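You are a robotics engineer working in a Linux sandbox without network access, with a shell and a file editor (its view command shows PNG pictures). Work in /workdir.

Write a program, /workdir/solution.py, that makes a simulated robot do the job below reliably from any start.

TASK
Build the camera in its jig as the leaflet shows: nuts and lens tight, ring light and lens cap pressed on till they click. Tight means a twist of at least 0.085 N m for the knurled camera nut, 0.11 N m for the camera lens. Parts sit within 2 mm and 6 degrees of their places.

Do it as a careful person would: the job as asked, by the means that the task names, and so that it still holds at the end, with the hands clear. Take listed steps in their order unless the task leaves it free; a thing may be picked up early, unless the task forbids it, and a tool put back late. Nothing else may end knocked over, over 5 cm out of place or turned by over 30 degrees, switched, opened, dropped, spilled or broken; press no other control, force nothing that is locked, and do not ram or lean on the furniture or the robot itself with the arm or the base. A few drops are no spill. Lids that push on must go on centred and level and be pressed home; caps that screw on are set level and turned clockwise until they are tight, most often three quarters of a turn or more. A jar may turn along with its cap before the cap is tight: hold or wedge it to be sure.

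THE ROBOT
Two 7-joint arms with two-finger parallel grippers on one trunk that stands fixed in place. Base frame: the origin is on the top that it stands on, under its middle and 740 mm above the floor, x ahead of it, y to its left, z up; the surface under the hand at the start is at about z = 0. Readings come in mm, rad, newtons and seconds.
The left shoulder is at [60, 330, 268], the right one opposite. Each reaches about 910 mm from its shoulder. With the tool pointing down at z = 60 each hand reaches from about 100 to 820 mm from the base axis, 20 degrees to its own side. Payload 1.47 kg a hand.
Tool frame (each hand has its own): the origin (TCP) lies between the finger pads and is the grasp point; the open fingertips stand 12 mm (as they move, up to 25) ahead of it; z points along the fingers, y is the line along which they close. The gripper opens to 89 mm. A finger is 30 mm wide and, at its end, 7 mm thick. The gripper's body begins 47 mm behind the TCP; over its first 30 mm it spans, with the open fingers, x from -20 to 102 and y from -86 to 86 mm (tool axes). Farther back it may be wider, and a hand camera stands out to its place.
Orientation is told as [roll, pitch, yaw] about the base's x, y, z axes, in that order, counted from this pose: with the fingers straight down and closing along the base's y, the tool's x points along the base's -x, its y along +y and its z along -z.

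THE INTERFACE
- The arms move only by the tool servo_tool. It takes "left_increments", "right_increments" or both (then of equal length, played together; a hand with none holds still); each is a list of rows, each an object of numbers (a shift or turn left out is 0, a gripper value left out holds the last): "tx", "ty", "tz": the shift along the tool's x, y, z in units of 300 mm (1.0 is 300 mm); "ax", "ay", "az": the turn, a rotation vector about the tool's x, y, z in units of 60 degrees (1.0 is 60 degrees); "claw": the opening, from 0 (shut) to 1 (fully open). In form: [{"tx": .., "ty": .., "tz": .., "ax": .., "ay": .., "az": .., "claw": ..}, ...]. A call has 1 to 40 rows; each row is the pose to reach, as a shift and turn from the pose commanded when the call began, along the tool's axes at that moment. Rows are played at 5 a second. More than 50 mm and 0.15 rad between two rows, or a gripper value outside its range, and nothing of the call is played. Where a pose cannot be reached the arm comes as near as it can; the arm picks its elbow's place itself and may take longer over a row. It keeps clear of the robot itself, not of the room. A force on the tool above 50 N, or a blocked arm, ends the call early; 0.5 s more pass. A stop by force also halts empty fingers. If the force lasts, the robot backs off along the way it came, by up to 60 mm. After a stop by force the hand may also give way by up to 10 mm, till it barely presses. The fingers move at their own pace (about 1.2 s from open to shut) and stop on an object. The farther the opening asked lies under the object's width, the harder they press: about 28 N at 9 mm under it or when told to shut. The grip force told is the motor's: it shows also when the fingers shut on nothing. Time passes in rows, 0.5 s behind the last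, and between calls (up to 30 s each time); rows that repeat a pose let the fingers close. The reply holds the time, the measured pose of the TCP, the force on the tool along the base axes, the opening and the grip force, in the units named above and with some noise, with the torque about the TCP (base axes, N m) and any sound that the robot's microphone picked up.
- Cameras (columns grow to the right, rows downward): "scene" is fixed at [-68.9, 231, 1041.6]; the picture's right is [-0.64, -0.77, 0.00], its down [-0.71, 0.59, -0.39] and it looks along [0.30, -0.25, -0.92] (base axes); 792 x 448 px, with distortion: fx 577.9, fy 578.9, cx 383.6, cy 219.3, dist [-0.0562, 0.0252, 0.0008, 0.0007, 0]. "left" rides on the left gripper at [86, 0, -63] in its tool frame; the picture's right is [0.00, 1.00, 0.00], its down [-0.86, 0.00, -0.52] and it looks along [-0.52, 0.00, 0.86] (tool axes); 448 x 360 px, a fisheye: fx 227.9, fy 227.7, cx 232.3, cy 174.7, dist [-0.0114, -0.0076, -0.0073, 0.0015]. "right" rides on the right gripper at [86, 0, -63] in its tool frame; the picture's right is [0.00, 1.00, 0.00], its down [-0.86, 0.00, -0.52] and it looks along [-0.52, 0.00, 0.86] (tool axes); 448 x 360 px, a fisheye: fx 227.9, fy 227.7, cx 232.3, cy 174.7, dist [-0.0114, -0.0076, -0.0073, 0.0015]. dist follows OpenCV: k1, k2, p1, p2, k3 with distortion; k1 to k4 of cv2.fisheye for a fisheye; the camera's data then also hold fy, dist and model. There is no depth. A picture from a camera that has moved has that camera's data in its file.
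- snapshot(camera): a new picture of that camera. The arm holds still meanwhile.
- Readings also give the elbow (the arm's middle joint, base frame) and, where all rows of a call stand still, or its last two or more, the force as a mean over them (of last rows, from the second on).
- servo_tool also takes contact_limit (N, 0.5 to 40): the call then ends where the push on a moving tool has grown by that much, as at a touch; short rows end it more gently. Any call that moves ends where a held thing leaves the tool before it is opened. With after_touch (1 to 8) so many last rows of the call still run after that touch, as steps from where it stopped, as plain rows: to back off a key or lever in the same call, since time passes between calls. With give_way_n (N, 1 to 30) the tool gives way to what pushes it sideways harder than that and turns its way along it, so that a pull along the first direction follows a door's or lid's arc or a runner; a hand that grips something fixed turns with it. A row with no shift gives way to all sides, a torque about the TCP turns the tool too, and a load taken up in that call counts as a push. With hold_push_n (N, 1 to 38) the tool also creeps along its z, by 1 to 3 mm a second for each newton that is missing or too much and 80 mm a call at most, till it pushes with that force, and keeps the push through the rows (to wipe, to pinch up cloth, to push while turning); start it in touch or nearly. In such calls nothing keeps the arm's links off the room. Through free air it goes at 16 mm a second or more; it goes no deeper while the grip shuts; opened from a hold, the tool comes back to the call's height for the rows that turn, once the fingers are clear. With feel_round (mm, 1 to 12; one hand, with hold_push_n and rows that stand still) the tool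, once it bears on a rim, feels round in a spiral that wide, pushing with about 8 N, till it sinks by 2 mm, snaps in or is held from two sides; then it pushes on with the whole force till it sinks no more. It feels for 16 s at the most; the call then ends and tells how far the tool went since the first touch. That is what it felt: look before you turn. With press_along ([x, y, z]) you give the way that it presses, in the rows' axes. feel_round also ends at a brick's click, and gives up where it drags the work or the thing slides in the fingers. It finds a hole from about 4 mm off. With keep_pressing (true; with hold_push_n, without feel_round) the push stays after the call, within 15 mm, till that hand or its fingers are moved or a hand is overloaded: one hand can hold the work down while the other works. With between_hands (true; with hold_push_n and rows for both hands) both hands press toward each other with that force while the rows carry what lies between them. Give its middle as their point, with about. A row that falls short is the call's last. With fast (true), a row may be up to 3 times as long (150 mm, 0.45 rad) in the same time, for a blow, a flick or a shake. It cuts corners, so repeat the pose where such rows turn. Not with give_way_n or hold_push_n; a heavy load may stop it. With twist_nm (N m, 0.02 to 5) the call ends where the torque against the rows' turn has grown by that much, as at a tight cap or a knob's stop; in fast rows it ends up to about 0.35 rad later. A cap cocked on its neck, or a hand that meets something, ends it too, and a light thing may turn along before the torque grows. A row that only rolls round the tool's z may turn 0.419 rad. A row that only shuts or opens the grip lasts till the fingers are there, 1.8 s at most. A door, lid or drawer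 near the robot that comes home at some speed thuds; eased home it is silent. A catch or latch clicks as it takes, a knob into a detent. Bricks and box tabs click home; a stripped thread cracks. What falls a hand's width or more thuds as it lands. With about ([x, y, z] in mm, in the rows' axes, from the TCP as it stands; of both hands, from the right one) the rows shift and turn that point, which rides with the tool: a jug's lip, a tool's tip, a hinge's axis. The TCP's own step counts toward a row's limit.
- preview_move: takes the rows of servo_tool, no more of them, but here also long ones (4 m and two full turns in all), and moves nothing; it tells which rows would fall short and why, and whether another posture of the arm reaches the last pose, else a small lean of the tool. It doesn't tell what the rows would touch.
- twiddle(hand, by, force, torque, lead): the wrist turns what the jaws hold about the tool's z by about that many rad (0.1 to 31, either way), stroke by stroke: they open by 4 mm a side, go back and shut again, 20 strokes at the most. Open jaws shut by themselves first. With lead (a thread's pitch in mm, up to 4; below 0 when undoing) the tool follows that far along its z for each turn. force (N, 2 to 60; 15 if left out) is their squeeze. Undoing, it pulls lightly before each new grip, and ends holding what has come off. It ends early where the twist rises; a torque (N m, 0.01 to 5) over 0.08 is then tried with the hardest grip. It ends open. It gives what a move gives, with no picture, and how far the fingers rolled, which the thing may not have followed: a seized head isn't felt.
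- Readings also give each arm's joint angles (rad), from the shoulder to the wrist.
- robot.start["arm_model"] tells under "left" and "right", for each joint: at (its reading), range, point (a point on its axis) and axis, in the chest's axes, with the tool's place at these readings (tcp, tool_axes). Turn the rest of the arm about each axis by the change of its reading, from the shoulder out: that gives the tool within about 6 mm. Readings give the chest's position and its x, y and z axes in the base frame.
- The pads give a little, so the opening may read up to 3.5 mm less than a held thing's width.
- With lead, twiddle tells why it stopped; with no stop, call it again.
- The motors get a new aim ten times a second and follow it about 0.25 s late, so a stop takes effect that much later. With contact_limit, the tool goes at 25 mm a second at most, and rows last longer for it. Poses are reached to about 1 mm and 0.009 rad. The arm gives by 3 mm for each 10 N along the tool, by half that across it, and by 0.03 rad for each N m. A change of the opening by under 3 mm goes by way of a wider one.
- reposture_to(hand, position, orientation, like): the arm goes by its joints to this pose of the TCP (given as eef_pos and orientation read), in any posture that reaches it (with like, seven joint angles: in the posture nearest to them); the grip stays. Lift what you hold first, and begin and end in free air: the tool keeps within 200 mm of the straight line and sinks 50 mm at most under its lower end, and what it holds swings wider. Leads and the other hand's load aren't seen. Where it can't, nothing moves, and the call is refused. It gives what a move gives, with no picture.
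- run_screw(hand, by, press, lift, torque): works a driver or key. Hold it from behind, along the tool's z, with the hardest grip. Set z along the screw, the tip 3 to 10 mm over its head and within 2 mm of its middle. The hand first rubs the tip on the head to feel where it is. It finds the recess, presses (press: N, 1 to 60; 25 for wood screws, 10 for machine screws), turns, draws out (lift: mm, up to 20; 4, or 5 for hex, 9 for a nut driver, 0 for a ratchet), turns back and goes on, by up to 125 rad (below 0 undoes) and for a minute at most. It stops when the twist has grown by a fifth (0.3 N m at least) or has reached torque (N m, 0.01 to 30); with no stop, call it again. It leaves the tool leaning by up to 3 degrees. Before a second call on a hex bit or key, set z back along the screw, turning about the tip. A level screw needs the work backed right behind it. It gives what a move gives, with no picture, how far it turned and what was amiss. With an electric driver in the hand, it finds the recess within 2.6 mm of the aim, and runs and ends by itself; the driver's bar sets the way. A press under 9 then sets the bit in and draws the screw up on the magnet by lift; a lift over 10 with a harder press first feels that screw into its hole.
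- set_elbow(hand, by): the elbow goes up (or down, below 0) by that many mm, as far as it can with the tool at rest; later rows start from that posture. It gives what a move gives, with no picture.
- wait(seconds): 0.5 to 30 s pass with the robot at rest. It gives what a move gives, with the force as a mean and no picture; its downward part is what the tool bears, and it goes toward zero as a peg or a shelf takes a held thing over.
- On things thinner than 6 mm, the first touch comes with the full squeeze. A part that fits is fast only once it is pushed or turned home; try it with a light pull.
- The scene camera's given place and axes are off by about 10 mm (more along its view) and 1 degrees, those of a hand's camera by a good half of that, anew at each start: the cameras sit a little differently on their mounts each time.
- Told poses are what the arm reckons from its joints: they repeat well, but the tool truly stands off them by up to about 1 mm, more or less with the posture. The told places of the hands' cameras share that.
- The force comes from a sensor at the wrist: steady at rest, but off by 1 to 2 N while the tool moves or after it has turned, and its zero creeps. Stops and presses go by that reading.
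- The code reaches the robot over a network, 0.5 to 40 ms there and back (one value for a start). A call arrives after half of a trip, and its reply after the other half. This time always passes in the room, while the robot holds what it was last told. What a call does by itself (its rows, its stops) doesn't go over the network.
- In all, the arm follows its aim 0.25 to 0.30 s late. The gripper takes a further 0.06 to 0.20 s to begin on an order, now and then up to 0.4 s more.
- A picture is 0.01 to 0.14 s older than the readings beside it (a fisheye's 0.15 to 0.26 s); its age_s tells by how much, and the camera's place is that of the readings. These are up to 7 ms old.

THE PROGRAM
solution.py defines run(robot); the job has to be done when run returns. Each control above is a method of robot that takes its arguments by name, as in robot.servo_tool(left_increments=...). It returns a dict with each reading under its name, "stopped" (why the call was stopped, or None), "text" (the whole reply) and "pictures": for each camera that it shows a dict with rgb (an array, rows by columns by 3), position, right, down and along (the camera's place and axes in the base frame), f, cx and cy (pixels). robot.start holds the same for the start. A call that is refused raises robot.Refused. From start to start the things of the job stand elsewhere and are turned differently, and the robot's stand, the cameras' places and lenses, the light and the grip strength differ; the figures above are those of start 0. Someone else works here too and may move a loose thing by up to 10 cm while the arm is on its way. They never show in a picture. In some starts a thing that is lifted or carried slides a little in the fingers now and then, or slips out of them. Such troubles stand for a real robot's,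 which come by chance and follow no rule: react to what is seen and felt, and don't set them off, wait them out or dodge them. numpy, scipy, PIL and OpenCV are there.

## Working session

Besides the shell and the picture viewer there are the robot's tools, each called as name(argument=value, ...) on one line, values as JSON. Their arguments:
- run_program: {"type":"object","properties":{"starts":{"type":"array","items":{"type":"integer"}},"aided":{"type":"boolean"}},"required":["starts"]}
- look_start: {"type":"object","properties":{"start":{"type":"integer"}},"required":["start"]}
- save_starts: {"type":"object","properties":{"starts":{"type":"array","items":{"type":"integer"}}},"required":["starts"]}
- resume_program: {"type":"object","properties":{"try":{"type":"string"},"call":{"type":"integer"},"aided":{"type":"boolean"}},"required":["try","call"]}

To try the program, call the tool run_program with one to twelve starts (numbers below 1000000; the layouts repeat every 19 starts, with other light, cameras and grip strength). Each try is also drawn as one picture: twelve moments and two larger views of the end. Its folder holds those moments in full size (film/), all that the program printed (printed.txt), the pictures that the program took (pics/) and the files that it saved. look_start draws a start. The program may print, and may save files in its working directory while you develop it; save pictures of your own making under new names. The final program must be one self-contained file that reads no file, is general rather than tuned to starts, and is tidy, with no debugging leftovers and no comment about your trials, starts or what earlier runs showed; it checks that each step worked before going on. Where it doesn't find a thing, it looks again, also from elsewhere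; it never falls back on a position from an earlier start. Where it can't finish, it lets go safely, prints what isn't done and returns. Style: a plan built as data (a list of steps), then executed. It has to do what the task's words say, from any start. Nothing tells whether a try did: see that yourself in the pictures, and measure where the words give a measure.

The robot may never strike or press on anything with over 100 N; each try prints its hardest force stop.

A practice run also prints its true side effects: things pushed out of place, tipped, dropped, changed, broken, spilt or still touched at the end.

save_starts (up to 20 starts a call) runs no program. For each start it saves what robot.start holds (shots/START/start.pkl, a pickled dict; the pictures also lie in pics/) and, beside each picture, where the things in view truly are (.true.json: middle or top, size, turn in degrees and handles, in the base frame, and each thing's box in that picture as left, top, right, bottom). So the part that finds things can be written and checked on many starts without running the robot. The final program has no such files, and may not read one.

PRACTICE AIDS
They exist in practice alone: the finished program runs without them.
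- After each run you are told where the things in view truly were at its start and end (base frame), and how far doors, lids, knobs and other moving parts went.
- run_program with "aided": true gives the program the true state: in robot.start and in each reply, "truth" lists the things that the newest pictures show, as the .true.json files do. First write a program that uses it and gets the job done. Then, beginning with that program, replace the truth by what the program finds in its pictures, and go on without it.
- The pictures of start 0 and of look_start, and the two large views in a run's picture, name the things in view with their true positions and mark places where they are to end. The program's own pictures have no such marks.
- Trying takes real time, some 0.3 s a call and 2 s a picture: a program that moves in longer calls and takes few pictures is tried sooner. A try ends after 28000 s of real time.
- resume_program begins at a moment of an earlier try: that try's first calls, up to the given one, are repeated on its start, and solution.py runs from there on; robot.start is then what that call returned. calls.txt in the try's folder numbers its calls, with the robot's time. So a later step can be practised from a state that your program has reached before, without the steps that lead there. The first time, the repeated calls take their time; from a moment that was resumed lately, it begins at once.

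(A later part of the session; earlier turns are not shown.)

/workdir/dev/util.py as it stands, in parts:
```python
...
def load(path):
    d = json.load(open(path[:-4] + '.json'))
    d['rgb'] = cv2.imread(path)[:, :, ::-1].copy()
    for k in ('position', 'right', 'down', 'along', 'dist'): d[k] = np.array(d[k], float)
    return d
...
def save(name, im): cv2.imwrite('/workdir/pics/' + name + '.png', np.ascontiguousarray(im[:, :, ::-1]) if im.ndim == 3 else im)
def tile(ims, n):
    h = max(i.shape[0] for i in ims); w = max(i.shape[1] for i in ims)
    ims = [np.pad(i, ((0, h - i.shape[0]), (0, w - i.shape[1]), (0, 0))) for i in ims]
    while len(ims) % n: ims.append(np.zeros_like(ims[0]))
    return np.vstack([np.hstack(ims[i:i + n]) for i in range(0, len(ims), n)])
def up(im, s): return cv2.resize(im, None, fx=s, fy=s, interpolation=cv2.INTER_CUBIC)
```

View /workdir/pics/a.png

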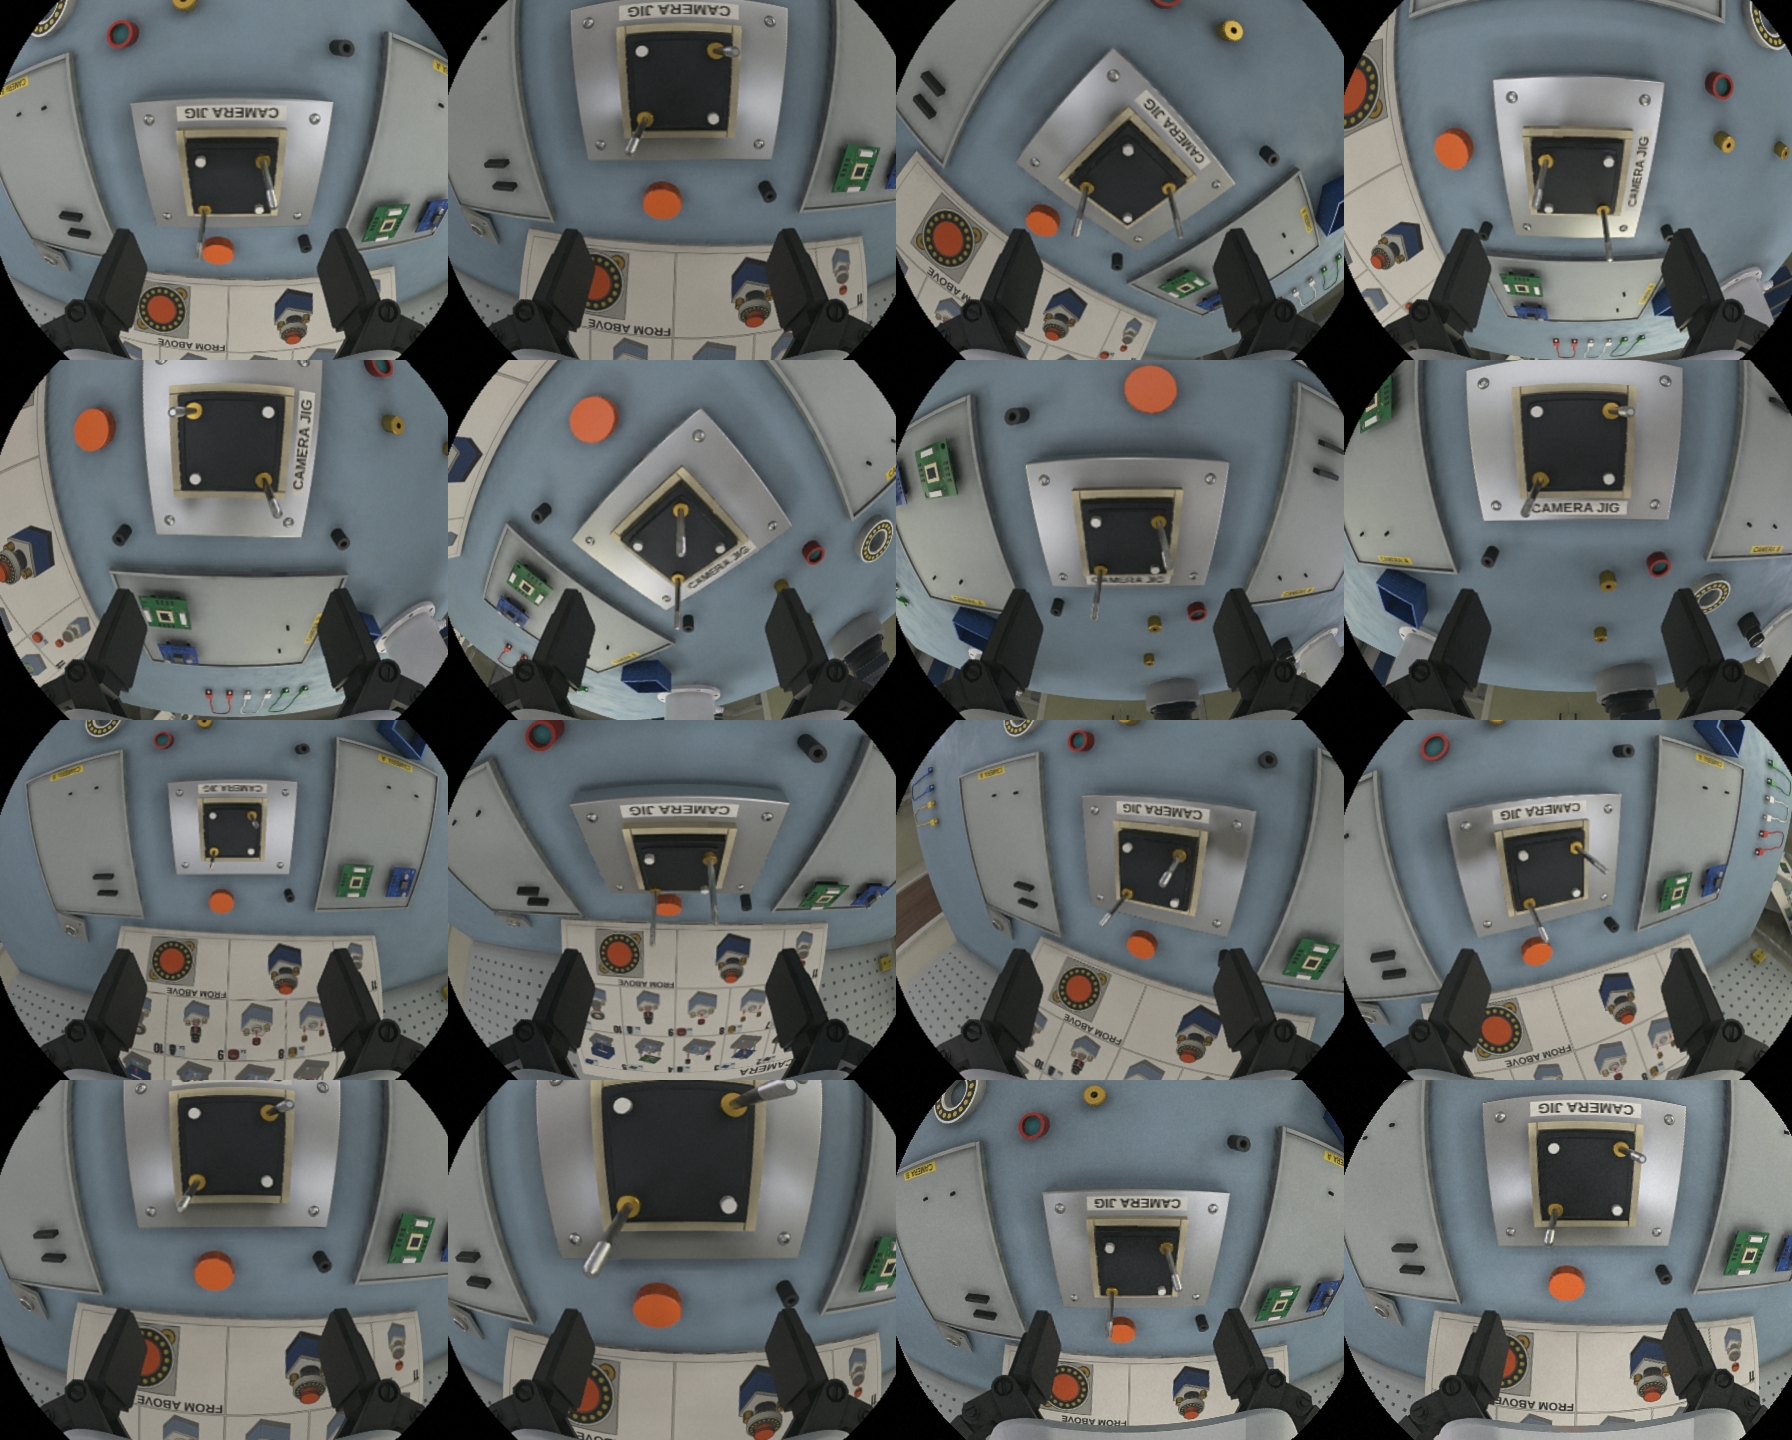

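```bash
cd /workdir; python3 -c "
import sys,pickle; sys.path.insert(0,'dev')
from util import *
log=pickle.load(open('runs/005_start0/log.pkl','rb'))
l2=pickle.load(open('runs/004_start2/log.pkl','rb'))
save('a',tile([up(l2[13]['rgb'][20:290,130:400],3.3),up(log[27]['rgb'][0:220,120:390],3.3),up(log[23]['rgb'][60:260,100:370],3.3),up(log[19]['rgb'][40:240,90:360],3.3)],2))
"
```

```text
(no output)
```

View /workdir/pics/a.png

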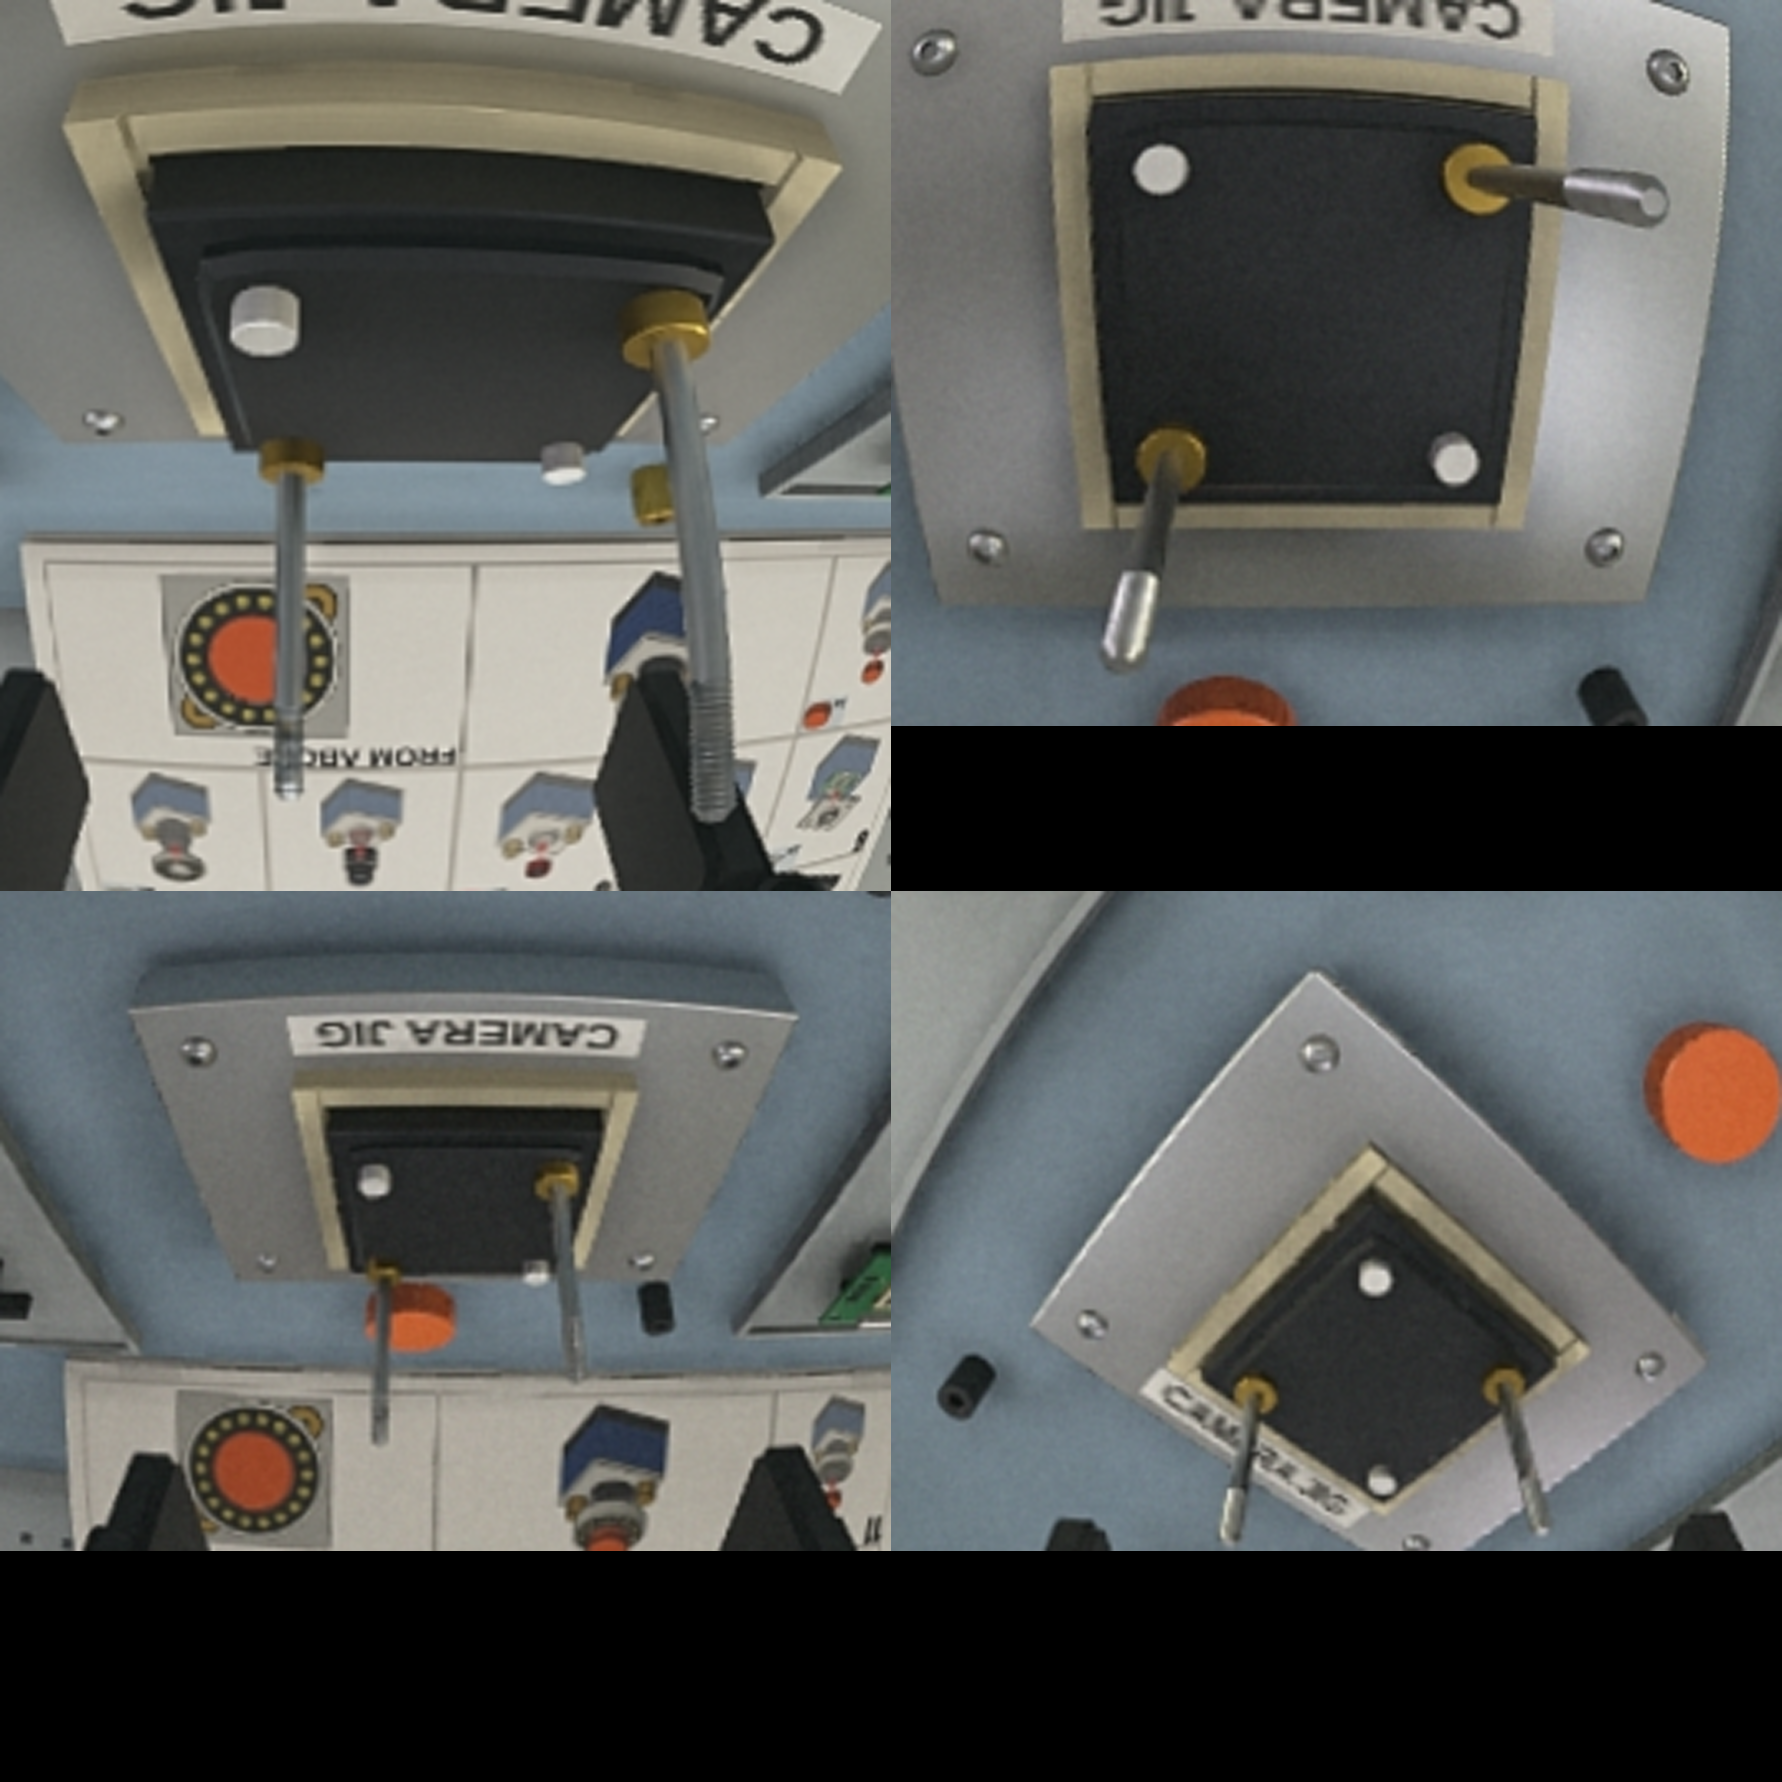

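```bash
cd /workdir
python3 -c "
import sys,pickle; sys.path.insert(0,'dev')
from util import *
from scipy.spatial.transform import Rotation as Rot
np.set_printoptions(precision=2,suppress=True,linewidth=200)
log=pickle.load(open('runs/005_start0/log.pkl','rb'))
for p in log:
    tp,R=p['tool']; A=np.array([p['right'],p['down'],p['along']]).T
    N=np.array([[0,1,0],[-.8557,0,-.5174],[-.5174,0,.8557]]).T
    print(p['side'],p['name'].ljust(12),R.T@(p['position']-tp), Rot.from_matrix(R.T@A@N.T).as_rotvec()*1000, p['age_s'])
for s in range(0,19,3):
    S=pickle.load(open(f'shots/{s}/start.pkl','rb')); P=S['pictures']
    print(s,S['left_eef_pos'],S['right_eef_pos'],S['arm_model']['left']['point'][0],S['chest position'],P['left']['f'],P['left']['cx'],P['left']['cy'],P['right']['f'],P['right']['cx'],P['left']['dist'])
"
```

```text
left yaw0 tcp     [ 85.9   0.  -63. ] [-0.03  0.22 -0.24] 0.175
left yaw0 top     [ 85.9   0.4 -63.2] [-0.21 -0.   -0.6 ] 0.161
left yaw0.8 tcp   [ 85.92  -0.12 -63.2 ] [-0.98 -0.41 -0.51] 0.174
left yaw1.6 tcp   [ 85.94  -0.25 -63.  ] [ 0.91 -0.62  0.37] 0.165
left yaw1.6 top   [ 85.95  -0.35 -63.  ] [ 0.93 -0.81  0.2 ] 0.162
left yaw2.4 tcp   [ 86.51  -0.5  -63.1 ] [ 1.33 -0.33 -1.06] 0.165
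left yaw3.14 tcp  [ 86.7    0.09 -62.9 ] [ 1.   -0.09  0.77] 0.165
left yaw3.14 top  [ 86.5    0.01 -62.8 ] [ 1.18  0.   -0.86] 0.175
left high         [ 86.03   0.22 -62.93] [-1.19 -0.33 -0.17] 0.165
left pitch        [ 85.82  -0.23 -62.73] [-1.96  0.6  -0.49] 0.187
left roll         [ 85.82   0.34 -63.04] [-0.39  0.12  0.13] 0.176
left roll         [ 85.77   0.2  -63.45] [-0.27  1.62 -0.09] 0.19
left low          [ 85.8    0.27 -63.3 ] [-0.08  1.13  0.53] 0.179
left low          [ 86.03   0.17 -63.03] [-0.81 -0.78  0.48] 0.165
right yaw0 tcp     [ 86.57   0.5  -63.07] [-0.72  0.39 -0.31] 0.209
right yaw0 top     [ 86.37   0.7  -63.27] [-0.64  0.47  0.19] 0.206
right yaw0.8 tcp   [ 86.63   0.08 -63.4 ] [-0.3   1.28 -0.75] 0.205
right yaw1.6 tcp   [ 86.35  -0.19 -63.23] [0.6  0.97 0.46] 0.206
right yaw1.6 top   [ 86.63  -0.26 -63.4 ] [-0.63  1.58  1.12] 0.216
right yaw2.4 tcp   [ 86.26  -0.25 -63.03] [-0.37  0.66  0.58] 0.206
right yaw3.14 tcp  [ 85.8   -0.24 -63.3 ] [-0.01 -0.09 -0.69] 0.196
right yaw3.14 top  [ 86.2   -0.44 -63.1 ] [ 0.42 -0.31 -0.89] 0.193
right high         [ 86.61   0.31 -63.36] [-0.24 -0.72  0.5 ] 0.216
right pitch        [ 86.     0.41 -63.59] [-0.82  0.9   1.02] 0.214
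right roll         [ 86.22   0.33 -63.38] [-0.57  0.01  0.77] 0.214
right roll         [ 86.44   0.48 -62.8 ] [-0.87  0.31 -0.84] 0.192
right low          [ 86.1    0.27 -63.3 ] [-1.58  0.98 -1.45] 0.19
right low          [ 86.3    0.57 -63.3 ] [0.12 1.   0.8 ] 0.186
0 [356.4, 295.2, 349.7] [385.4, -70.0, 357.3] [60.0, 330.0, 0.0] [0.1, -0.0, 268.1] 227.9 232.3 174.7 227.9 232.3 [-0.01 -0.01 -0.01  0.  ]
3 [361.2, 150.8, 333.3] [343.5, -188.4, 355.8] [60.0, 330.0, 0.0] [-0.0, -0.1, 268.0] 227.9 232.3 174.7 227.9 232.3 [-0.01 -0.01 -0.01  0.  ]
6 [438.6, 148.0, 267.7] [362.9, -145.6, 313.3] [60.0, 330.0, 0.0] [0.1, -0.1, 268.1] 227.9 232.3 174.7 227.9 232.3 [-0.01 -0.01 -0.01  0.  ]
9 [369.3, 130.5, 315.5] [413.6, -206.8, 291.0] [60.0, 330.0, 0.0] [0.1, -0.0, 268.2] 227.9 232.3 174.7 227.9 232.3 [-0.01 -0.01 -0.01  0.  ]
12 [431.5, 166.1, 271.9] [432.5, -164.0, 288.6] [60.0, 330.0, 0.0] [0.1, -0.1, 268.0] 227.9 232.3 174.7 227.9 232.3 [-0.01 -0.01 -0.01  0.  ]
15 [385.0, 70.6, 292.0] [429.6, -437.7, 276.7] [60.0, 330.0, 0.0] [-0.1, 0.1, 268.1] 227.9 232.3 174.7 227.9 232.3 [-0.01 -0.01 -0.01  0.  ]
18 [425.2, 181.9, 310.7] [428.4, -176.9, 256.9] [60.0, 330.0, 0.0] [0.0, -0.0, 268.1] 227.9 232.3 174.7 227.9 232.3 [-0.01 -0.01 -0.01  0.  ]
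```

```bash
cd /workdir; cat > dev/vis0.py <<'EOF'
"""offline measuring tools"""
import math, numpy as np, cv2
from scipy.spatial.transform import Rotation as Rot
from scipy.optimize import least_squares
NOM_T = np.array([86., 0, -63]); _a = 0.5438
NOM_A = np.array([[0, 1, 0], [-math.cos(_a), 0, -math.sin(_a)], [-math.sin(_a), 0, math.cos(_a)]])
class View:
    def __init__(s, pic, mount=np.zeros(6), use_tool=False):
        s.pic = pic; s.img = pic['rgb'].astype(np.float32)
        A = np.array([pic['right'], pic['down'], pic['along']], float); u, _, vt = np.linalg.svd(A)
        s.A0, s.p0 = u @ vt, np.array(pic['position'], float)
        if use_tool: tp, R = pic['tool']; s.A0, s.p0 = NOM_A @ R.T, tp + R @ NOM_T
        s.R = s.A0.T @ NOM_A; s.tcp = s.p0 - s.R @ NOM_T
        s.set(mount)
    def set(s, m, d=0):
        s.pos = s.p0 + s.R @ m[:3] + d; s.A = Rot.from_rotvec(m[3:]).as_matrix() @ s.A0
    def project(s, P):
        c = (np.asarray(P, float) - s.pos) @ s.A.T; x, y, z = c[..., 0], c[..., 1], c[..., 2]; k = s.pic['dist']
        r = np.hypot(x, y) + 1e-9; t = np.arctan2(r, z); t2 = t * t
        g = t * (1 + t2 * (k[0] + t2 * (k[1] + t2 * (k[2] + t2 * k[3])))) / r
        return np.stack([s.pic['cx'] + s.pic['f'] * x * g, s.pic['cy'] + s.pic['fy'] * y * g], -1)
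    def ray(s, uv):
        uv = np.asarray(uv, float); k = s.pic['dist']
        x, y = (uv[..., 0] - s.pic['cx']) / s.pic['f'], (uv[..., 1] - s.pic['cy']) / s.pic['fy']; d = np.hypot(x, y) + 1e-9; t = d
        for _ in range(6): t2 = t * t; t = d / (1 + t2 * (k[0] + t2 * (k[1] + t2 * (k[2] + t2 * k[3]))))
        return np.stack([x / d * np.sin(t), y / d * np.sin(t), np.cos(t)], -1) @ s.A
    def onz(s, uv, z):
        r = s.ray(uv); return s.pos + r * ((z - s.pos[2]) / r[..., 2])[..., None]
    def sample(s, uv, interp=cv2.INTER_CUBIC):
        uv = uv.astype(np.float32); return cv2.remap(s.img, uv[..., 0], uv[..., 1], interp)
    def plane(s, o, half, res, u=(0, -1, 0), v=(-1, 0, 0)):
        g = np.arange(-half, half + res / 2, res); a, b = np.meshgrid(g, g)
        return s.sample(s.project(np.asarray(o, float) + a[..., None] * np.asarray(u, float) + b[..., None] * np.asarray(v, float)))
def u8(im): return np.clip(im, 0, 255).astype(np.uint8)
EOF
cat > dev/ba.py <<'EOF'
import sys,pickle; sys.path.insert(0,'dev')
from util import *
from vis0 import *
np.set_printoptions(precision=2,suppress=True,linewidth=200)
log=pickle.load(open('runs/005_start0/log.pkl','rb'))
c=np.array([355,80,0.])
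def post(v,P):
    uv=v.project(P); g=v.img.min(2)
    y,x=np.mgrid[:360,:448]
    d=np.linalg.norm(v.pos-P); rad=228*12/d
    b=cv2.GaussianBlur(g,(0,0),228*2/d)-cv2.GaussianBlur(g,(0,0),228*5/d)
    b[np.hypot(x-uv[0],y-uv[1])>rad]=-99
    j,i=np.unravel_index(b.argmax(),b.shape)
    m=np.hypot(x-i,y-j)<228*4.6/d
    w=np.clip((g-70)/30,0,1)*m
    return np.array([(w*x).sum(),(w*y).sum()])/w.sum()
for use_tool in (False,True):
  for side in ('left','right'):
    V=[View(p,use_tool=use_tool) for p in log if p['side']==side and p['name']!='pitch']
    P0=np.array([c+[19,19,34],c+[-19,-19,34]])
    obs=np.array([[post(v,P) for P in P0] for v in V])
    def f(x):
        out=[]
        for v,o in zip(V,obs):
            v.set(x[:6]); out.append((v.project(x[6:].reshape(2,3))-o).ravel())
        return np.concatenate(out)
    r=least_squares(f,np.r_[np.zeros(6),P0.ravel()],loss='cauchy',f_scale=1)
    obs=np.array([[post(v,P) for P in r.x[6:].reshape(2,3)] for v in V])
    r=least_squares(f,r.x,loss='cauchy',f_scale=.5)
    print(use_tool,side,r.x[:3],np.degrees(r.x[3:6]),r.x[6:],np.sqrt(np.median(r.fun**2)))
    print(r.fun.reshape(-1,4).T)
EOF
python3 dev/ba.py
```

```text
False left [-2.56  1.2   8.16] [ 0.34  0.27 -0.31] [374.48  99.13  34.01 336.45  61.2   33.66] 0.16583316083601116
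[[ 0.19 -0.37  0.21 -0.08  0.43  0.16 -0.08 -0.22  0.22 -0.06 -0.13 -0.04  0.14]
 [-1.16  0.1   0.31 -1.41 -0.54 -0.16  0.04  0.18  0.38 -0.03  0.16 -0.12  0.34]
 [ 0.08 -0.6   0.02 -0.12  0.25 -0.26 -0.05 -0.07  0.4  -0.13 -0.02 -0.12  0.18]
 [-0.22 -0.11  0.19  0.02 -0.58 -0.21 -1.6   0.17  0.15  0.11  0.46 -0.44  0.02]]
False right [ 7.84 -6.14 -3.53] [ 0.09 -0.48 -0.28] [373.56 100.4   34.35 335.38  62.22  34.2 ] 0.17138939272339784
[[ 0.08  0.02 -0.04 -0.06  0.06 -0.1  -0.13  0.17  0.36 -0.01 -0.09  0.07 -0.02]
 [-1.18 -0.42  0.48  0.02 -0.   -0.02 -0.23  0.41  0.26 -0.32  0.23  0.18  0.13]
 [-0.01 -0.27  0.1   0.22  0.1   0.4  -0.32 -0.17  0.17 -0.31 -0.15 -0.14  0.19]
 [ 0.25 -0.69  0.24 -1.25 -0.09 -0.11 -2.41  0.36  0.04 -0.4   0.29 -0.17 -0.11]]
True left [-2.23  1.07  7.89] [ 0.37  0.22 -0.41] [374.1   98.88  34.26 336.06  60.98  33.85] 0.1872496776038766
[[-0.09 -0.04  0.48 -0.06  0.21 -0.08  0.18 -0.06  0.31 -0.06 -0.03 -0.04  0.14]
 [-1.31  0.13  0.44 -1.17 -0.16 -0.07 -0.08  0.5   0.23 -0.14  0.21 -0.13  0.23]
 [-0.23 -0.38  0.27 -0.18 -0.09 -0.48  0.09 -0.02  0.5  -0.06 -0.04 -0.23  0.26]
 [-0.32 -0.09  0.24  0.2  -0.21 -0.41 -1.9   0.19  0.03  0.07  0.54 -0.57 -0.08]]
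True right [ 8.05 -5.99 -3.2 ] [ 0.1  -0.45 -0.23] [373.75  99.93  33.73 335.6   61.74  33.99] 0.15615931304446104
[[ 0.14  0.4  -0.15 -0.37  0.07  0.13  0.16  0.05  0.23  0.03 -0.16  0.04 -0.1 ]
 [-1.63 -0.49  0.31  0.16 -0.26 -0.22  0.03  0.12  0.24 -0.13 -0.08  0.39  0.17]
 [ 0.04  0.12 -0.08 -0.04 -0.07  0.56 -0.02 -0.19  0.02 -0.34 -0.07 -0.3   0.09]
 [ 0.05 -0.73  0.4  -0.9  -0.19 -0.07 -1.9   0.18  0.06 -0.04  0.21  0.16 -0.11]]
```

```bash
cd /workdir; cat >> dev/vis0.py <<'EOF'

from collections import namedtuple
Solid = namedtuple('Solid', 'shape x y r z0 z1 tone edges', defaults=(None, 'outline'))
BRIGHT, DARK, BRASS = (1, 1, 1), (-1, -1, -1), (1, .5, -1)
UP = np.array([0., 0, 1])
def rim(s, pitch=1.2):
    if s.shape == 'box':
        hx, hy = (s.r, s.r) if np.isscalar(s.r) else s.r
        P, N = [], []
        for nx, ny in ((1, 0), (0, 1), (-1, 0), (0, -1)):
            h = hy if nx else hx
            a = np.linspace(-h + 1, h - 1, max(2, int(h / pitch)))
            P.append(np.c_[nx * hx - ny * a, ny * hy + nx * a, 0 * a]); N.append(np.tile([nx, ny, 0.], (len(a), 1)))
        return np.vstack(P) + [s.x, s.y, 0], np.vstack(N)
    a = np.linspace(0, 2 * np.pi, int(np.clip(2 * np.pi * s.r / pitch, 20, 64)), endpoint=False)
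    N = np.c_[np.cos(a), np.sin(a), 0 * a]
    return N * s.r + [s.x, s.y, 0], N
def hidden(P, eye, solids, shrink=0.25):
    out = np.zeros(len(P), bool); D = eye - P; D = np.where(np.abs(D) < 1e-9, 1e-9, D)
    for s in solids:
        if s.shape == 'hole': continue
        O = P - [s.x, s.y, 0]
        a, b = (s.z0 + shrink - O[:, 2]) / D[:, 2], (s.z1 - shrink - O[:, 2]) / D[:, 2]
        lo, hi = np.maximum(np.minimum(a, b), 0), np.minimum(np.maximum(a, b), 1)
        if s.shape == 'box':
            for k, h in enumerate((s.r, s.r) if np.isscalar(s.r) else s.r):
                a, b = (-h + shrink - O[:, k]) / D[:, k], (h - shrink - O[:, k]) / D[:, k]
                lo, hi = np.maximum(lo, np.minimum(a, b)), np.minimum(hi, np.maximum(a, b))
        else:
            A = (D[:, :2] ** 2).sum(1); B = (O[:, :2] * D[:, :2]).sum(1) / A
            disc = B * B - ((O[:, :2] ** 2).sum(1) - (s.r - shrink) ** 2) / A
            root = np.sqrt(np.maximum(disc, 0)); lo, hi = np.maximum(lo, -B - root), np.minimum(hi, -B + root)
        out |= hi > lo
    return out
def edges(model, eye):
    """rows: solid index, kind, point, tangent, inward, tone"""
    rows = []
    for i, s in enumerate(model):
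        if not s.edges: continue
        P, N = rim(s); T = np.cross(UP, N); facing = ((eye - P) * N).sum(1) > 0
        tone = np.zeros(3) if s.tone is None else np.array(s.tone, float) / np.linalg.norm(s.tone)
        def add(m, P, T, I, tone, kind):
            n = len(P[m]); rows.append(np.c_[P[m], np.broadcast_to(T, P.shape)[m], np.broadcast_to(I, P.shape)[m], np.tile(tone, (n, 1)), np.full(n, i), np.full(n, kind)])
        e = s.edges.split()
        if s.shape == 'hole':
            add(np.ones(len(P), bool), P + s.z1 * UP, T, -N, tone, 0); continue
        if 'outline' in e or 'far' in e: add(~facing, P + s.z1 * UP, T, -N, tone, 0)
        if 'crease' in e: add(facing, P + s.z1 * UP, T, -N, 0 * tone, 0)
        if 'outline' in e or 'foot' in e: add(facing, P + s.z0 * UP, T, UP - 0.3 * N, tone, 1)
        if ('outline' in e or 'sides' in e) and s.shape == 'cyl':
            d = eye[:2] - [s.x, s.y]; L = np.linalg.norm(d)
            if L > 1.3 * s.r + 0.1 * (eye[2] - s.z1):
                z = np.linspace(s.z0 + .5, s.z1 - .5, max(2, int((s.z1 - s.z0) / 1.5)))
                for sg in (-1, 1):
                    a = math.atan2(d[1], d[0]) + sg * math.acos(s.r / L); n = np.array([math.cos(a), math.sin(a), 0])
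                    add(np.ones(len(z), bool), n * s.r + [s.x, s.y, 0] + z[:, None] * UP, UP, -n, tone, 2)
    E = np.vstack(rows)
    return E[~hidden(E[:, :3], eye, model)]
def measure(v, model, R, t, span, block=None):
    E = edges(model, R.T @ (v.pos - t)); W = E[:, :3] @ R.T + t
    uv = v.project(W); ok = (uv[:, 0] > 4) & (uv[:, 0] < 443) & (uv[:, 1] > 4) & (uv[:, 1] < 355) & (np.hypot(uv[:, 0] - v.pic['cx'], uv[:, 1] - v.pic['cy']) < 225)
    if block is not None: ok &= ~block(W)
    E, W, uv = E[ok], W[ok], uv[ok]
    if not len(E): return E, uv, uv, np.zeros(0)
    tan = v.project(W + 0.1 * E[:, 3:6] @ R.T) - uv; tan /= np.linalg.norm(tan, axis=1)[:, None] + 1e-12
    n = np.c_[tan[:, 1], -tan[:, 0]]; n *= np.where(((v.project(W + 0.1 * E[:, 6:9] @ R.T) - uv) * n).sum(1) > 0, -1, 1)[:, None]
    o = np.arange(-span - 1, span + 1.01, 0.25)
    prof = sum(v.sample(uv[:, None] + o[None, :, None] * n[:, None] + k * tan[:, None]) for k in (-.8, 0, .8)) / 3
    g = prof[:, :-6] - prof[:, 6:]; o = o[3:-3]
    sig = np.where(E[:, 9:12].any(1)[:, None], (g * E[:, None, 9:12]).sum(2), np.linalg.norm(g, axis=2))
    peak = (sig[:, 1:-1] >= sig[:, :-2]) & (sig[:, 1:-1] > sig[:, 2:])
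    k = (np.sqrt(np.maximum(sig[:, 1:-1], 0)) * peak * np.exp(-0.5 * (o[1:-1] / (0.7 * span)) ** 2)).argmax(1) + 1; i = np.arange(len(E))
    a, b, c = sig[i, k - 1], sig[i, k], sig[i, k + 1]
    off = o[k] + 0.125 * np.clip((a - c) / np.minimum(a - 2 * b + c, -1e-6), -1, 1)
    w = np.where(peak[i, k - 1], np.clip((b - 4) / 20, 0, 1), 0)
    return E, n, uv + off[:, None] * n, w
def align(views, place, x0, sd, spans=(5, 3, 2, 2), rebuild=False):
    """place(x) -> model, R, t"""
    x0 = np.array(x0, float); x = x0.copy(); sd = np.array(sd, float)
    for span in spans:
        model, R, t = place(x)
        M = [measure(v, model, R, t, span) for v in views]
        m0 = model
        def res(x):
            model, R, t = place(x); out = []
            for v, (E, n, uv, w) in zip(views, M):
                P = E[:, :3]
                if rebuild:
                    idx = E[:, 12].astype(int); A = np.array([[s.x, s.y, *(np.broadcast_to(s.r, 2)), s.z0, s.z1] for s in m0])[idx]; B = np.array([[s.x, s.y, *(np.broadcast_to(s.r, 2)), s.z0, s.z1] for s in model])[idx]
                    P = np.c_[(P[:, :2] - A[:, :2]) / A[:, 2:4] * B[:, 2:4] + B[:, :2], P[:, 2] + np.where(E[:, 13] == 0, B[:, 5] - A[:, 5], np.where(E[:, 13] == 1, B[:, 4] - A[:, 4], 0))]
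                out.append(((v.project(P @ R.T + t) - uv) * n).sum(1))
            return np.concatenate(out)
        w = np.concatenate([m[3] for m in M])
        r = res(x); J = np.array([(res(x + 1e-3 * sd[k] * np.eye(len(x))[k]) - r) / 1e-3 for k in range(len(x))]).T
        d = np.zeros(len(x))
        for it in range(8):
            c = max(0.35, span * 0.6 ** it); ww = w / (1 + ((r + J @ d) / c) ** 2) ** 2 / 0.5 ** 2
            d = -np.linalg.solve(J.T @ (J * ww[:, None]) + np.eye(len(x)), J.T @ (ww * r) + (x - x0) / sd)
        x = x + d * sd
    r = res(x); cov = np.sqrt(np.diag(np.linalg.inv(J.T @ (J * ww[:, None]) + np.eye(len(x))))) * sd
    return x, dict(r=r, w=w, M=M, sd=cov, score=float(np.mean((np.abs(r) < 0.7) * w)))
def draw(v, model, R, t, span=2, zoom=5, pad=8):
    E, n, uv, w = measure(v, model, R, t, span); p = v.project(E[:, :3] @ R.T + t)
    if not len(p): return np.zeros((10, 10, 3), np.uint8)
    lo = np.maximum(p.min(0).astype(int) - pad, 0); hi = p.max(0).astype(int) + pad
    if zoom > 20: zoom = zoom / max(hi - lo)
    im = cv2.resize(np.ascontiguousarray(v.pic['rgb'][lo[1]:hi[1], lo[0]:hi[0]]), None, fx=zoom, fy=zoom, interpolation=cv2.INTER_CUBIC)
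    for a, b, ww in zip(p, uv, w):
        good = np.linalg.norm(a - b) < .7 and ww > .3
        cv2.circle(im, tuple(int(k) for k in ((a - lo + .5) * zoom - .5) * 16), 16, (0, 255, 0) if good else (255, 0, 255), -1, cv2.LINE_AA, 4)
    return im
def RZ(a): return Rot.from_euler('z', a).as_matrix()
EOF
cat > dev/mjig.py <<'EOF'
import sys,pickle; sys.path.insert(0,'dev')
from util import *
from vis0 import *
np.set_printoptions(precision=2,suppress=True,linewidth=200)
log=pickle.load(open('runs/005_start0/log.pkl','rb'))
names='a rp rc z0 z1 rs hb zb0 zb hn zn px py zp'.split()
def mk(d):
    a,rp,rc,z0,z1,rs,hb,zb0,zb,hn,zn,px,py,zp=d
    return [Solid('cyl',a,a,rp,z0,z1,BRIGHT),Solid('cyl',-a,-a,rp,z0,z1,BRIGHT),Solid('cyl',a,-a,rc,z0,z1,BRASS),Solid('cyl',-a,a,rc,z0,z1,BRASS),
      Solid('cyl',a,-a,rs,z1,78,None,'sides'),Solid('cyl',-a,a,rs,z1,78,None,'sides'),Solid('box',0,0,hb,zb0,zb,DARK,'far'),Solid('box',0,0,hn,16,zn,(1,.5,-1),'far'),Solid('box',0,0,(px,py),0,zp,None,'far crease')]
for side,m,c in (('left',[-2.56,1.2,8.16,.006,.005,-.005],[355.45,80.15]),('right',[7.84,-6.14,-3.53,.0015,-.008,-.005],[354.5,81.3])):
    V=[View(p) for p in log if p['side']==side]
    def place(x):
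        for v in V: v.set(x[:6])
        return mk(x[9:]),RZ(x[8]),np.array([x[6],x[7],0])
    x0=np.r_[m,c,0,19,3,4,32,36,2,29,16,28,34,22,55,68,16]
    x,info=align(V,place,x0,[3,3,3,.02,.02,.02,2,2,.02]+[1]*14,spans=(4,3,3,2,2,2),rebuild=True)
    print(side,x[:3],np.degrees(x[3:6]),x[6:8],np.degrees(x[8]),info['score'],info['sd'][:3],np.degrees(info['sd'][3:6])); print(dict(zip(names,np.round(x[9:],2).tolist())))
    print('per view rms',[round(float(np.median(np.abs(r))),2) for r in np.split(info['r'],np.cumsum([len(m[0]) for m in info['M']])[:-1])])
    pickle.dump(x,open(f'dev/cal0_{side}.pkl','wb'))
save('a',tile([draw(V[i],*place(x),zoom=800) for i in (2,9,10,13)],2))
EOF
python3 dev/mjig.py
```

```text
left [-2.39  1.06  8.1 ] [ 0.45  0.2  -0.27] [355.57  80.15] -0.023397878337550894 0.7591725139038951 [0.03 0.03 0.07] [0.01 0.01 0.01]
{'a': 18.98, 'rp': 3.03, 'rc': 4.51, 'z0': 34.52, 'z1': 34.68, 'rs': 1.86, 'hb': 29.12, 'zb0': 16.0, 'zb': 26.65, 'hn': 35.13, 'zn': 22.39, 'px': 54.07, 'py': 67.23, 'zp': 15.15}
per view rms [0.26, 0.3, 0.18, 0.23, 0.44, 0.28, 0.3, 0.26, 0.27, 0.3, 0.22, 0.22, 0.31, 0.29]
right [ 7.75 -5.87 -3.45] [ 0.13 -0.38 -0.29] [354.59  81.32] -0.057337797017418424 0.7760869884686942 [0.04 0.04 0.08] [0.02 0.01 0.02]
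{'a': 19.02, 'rp': 3.01, 'rc': 4.51, 'z0': 35.14, 'z1': 35.4, 'rs': 1.89, 'hb': 29.4, 'zb0': 16.0, 'zb': 26.94, 'hn': 35.26, 'zn': 23.0, 'px': 54.24, 'py': 67.39, 'zp': 15.66}
per view rms [0.28, 0.38, 0.25, 0.24, 0.28, 0.27, 0.34, 0.29, 0.31, 0.32, 0.34, 0.27, 0.25, 0.26]
```

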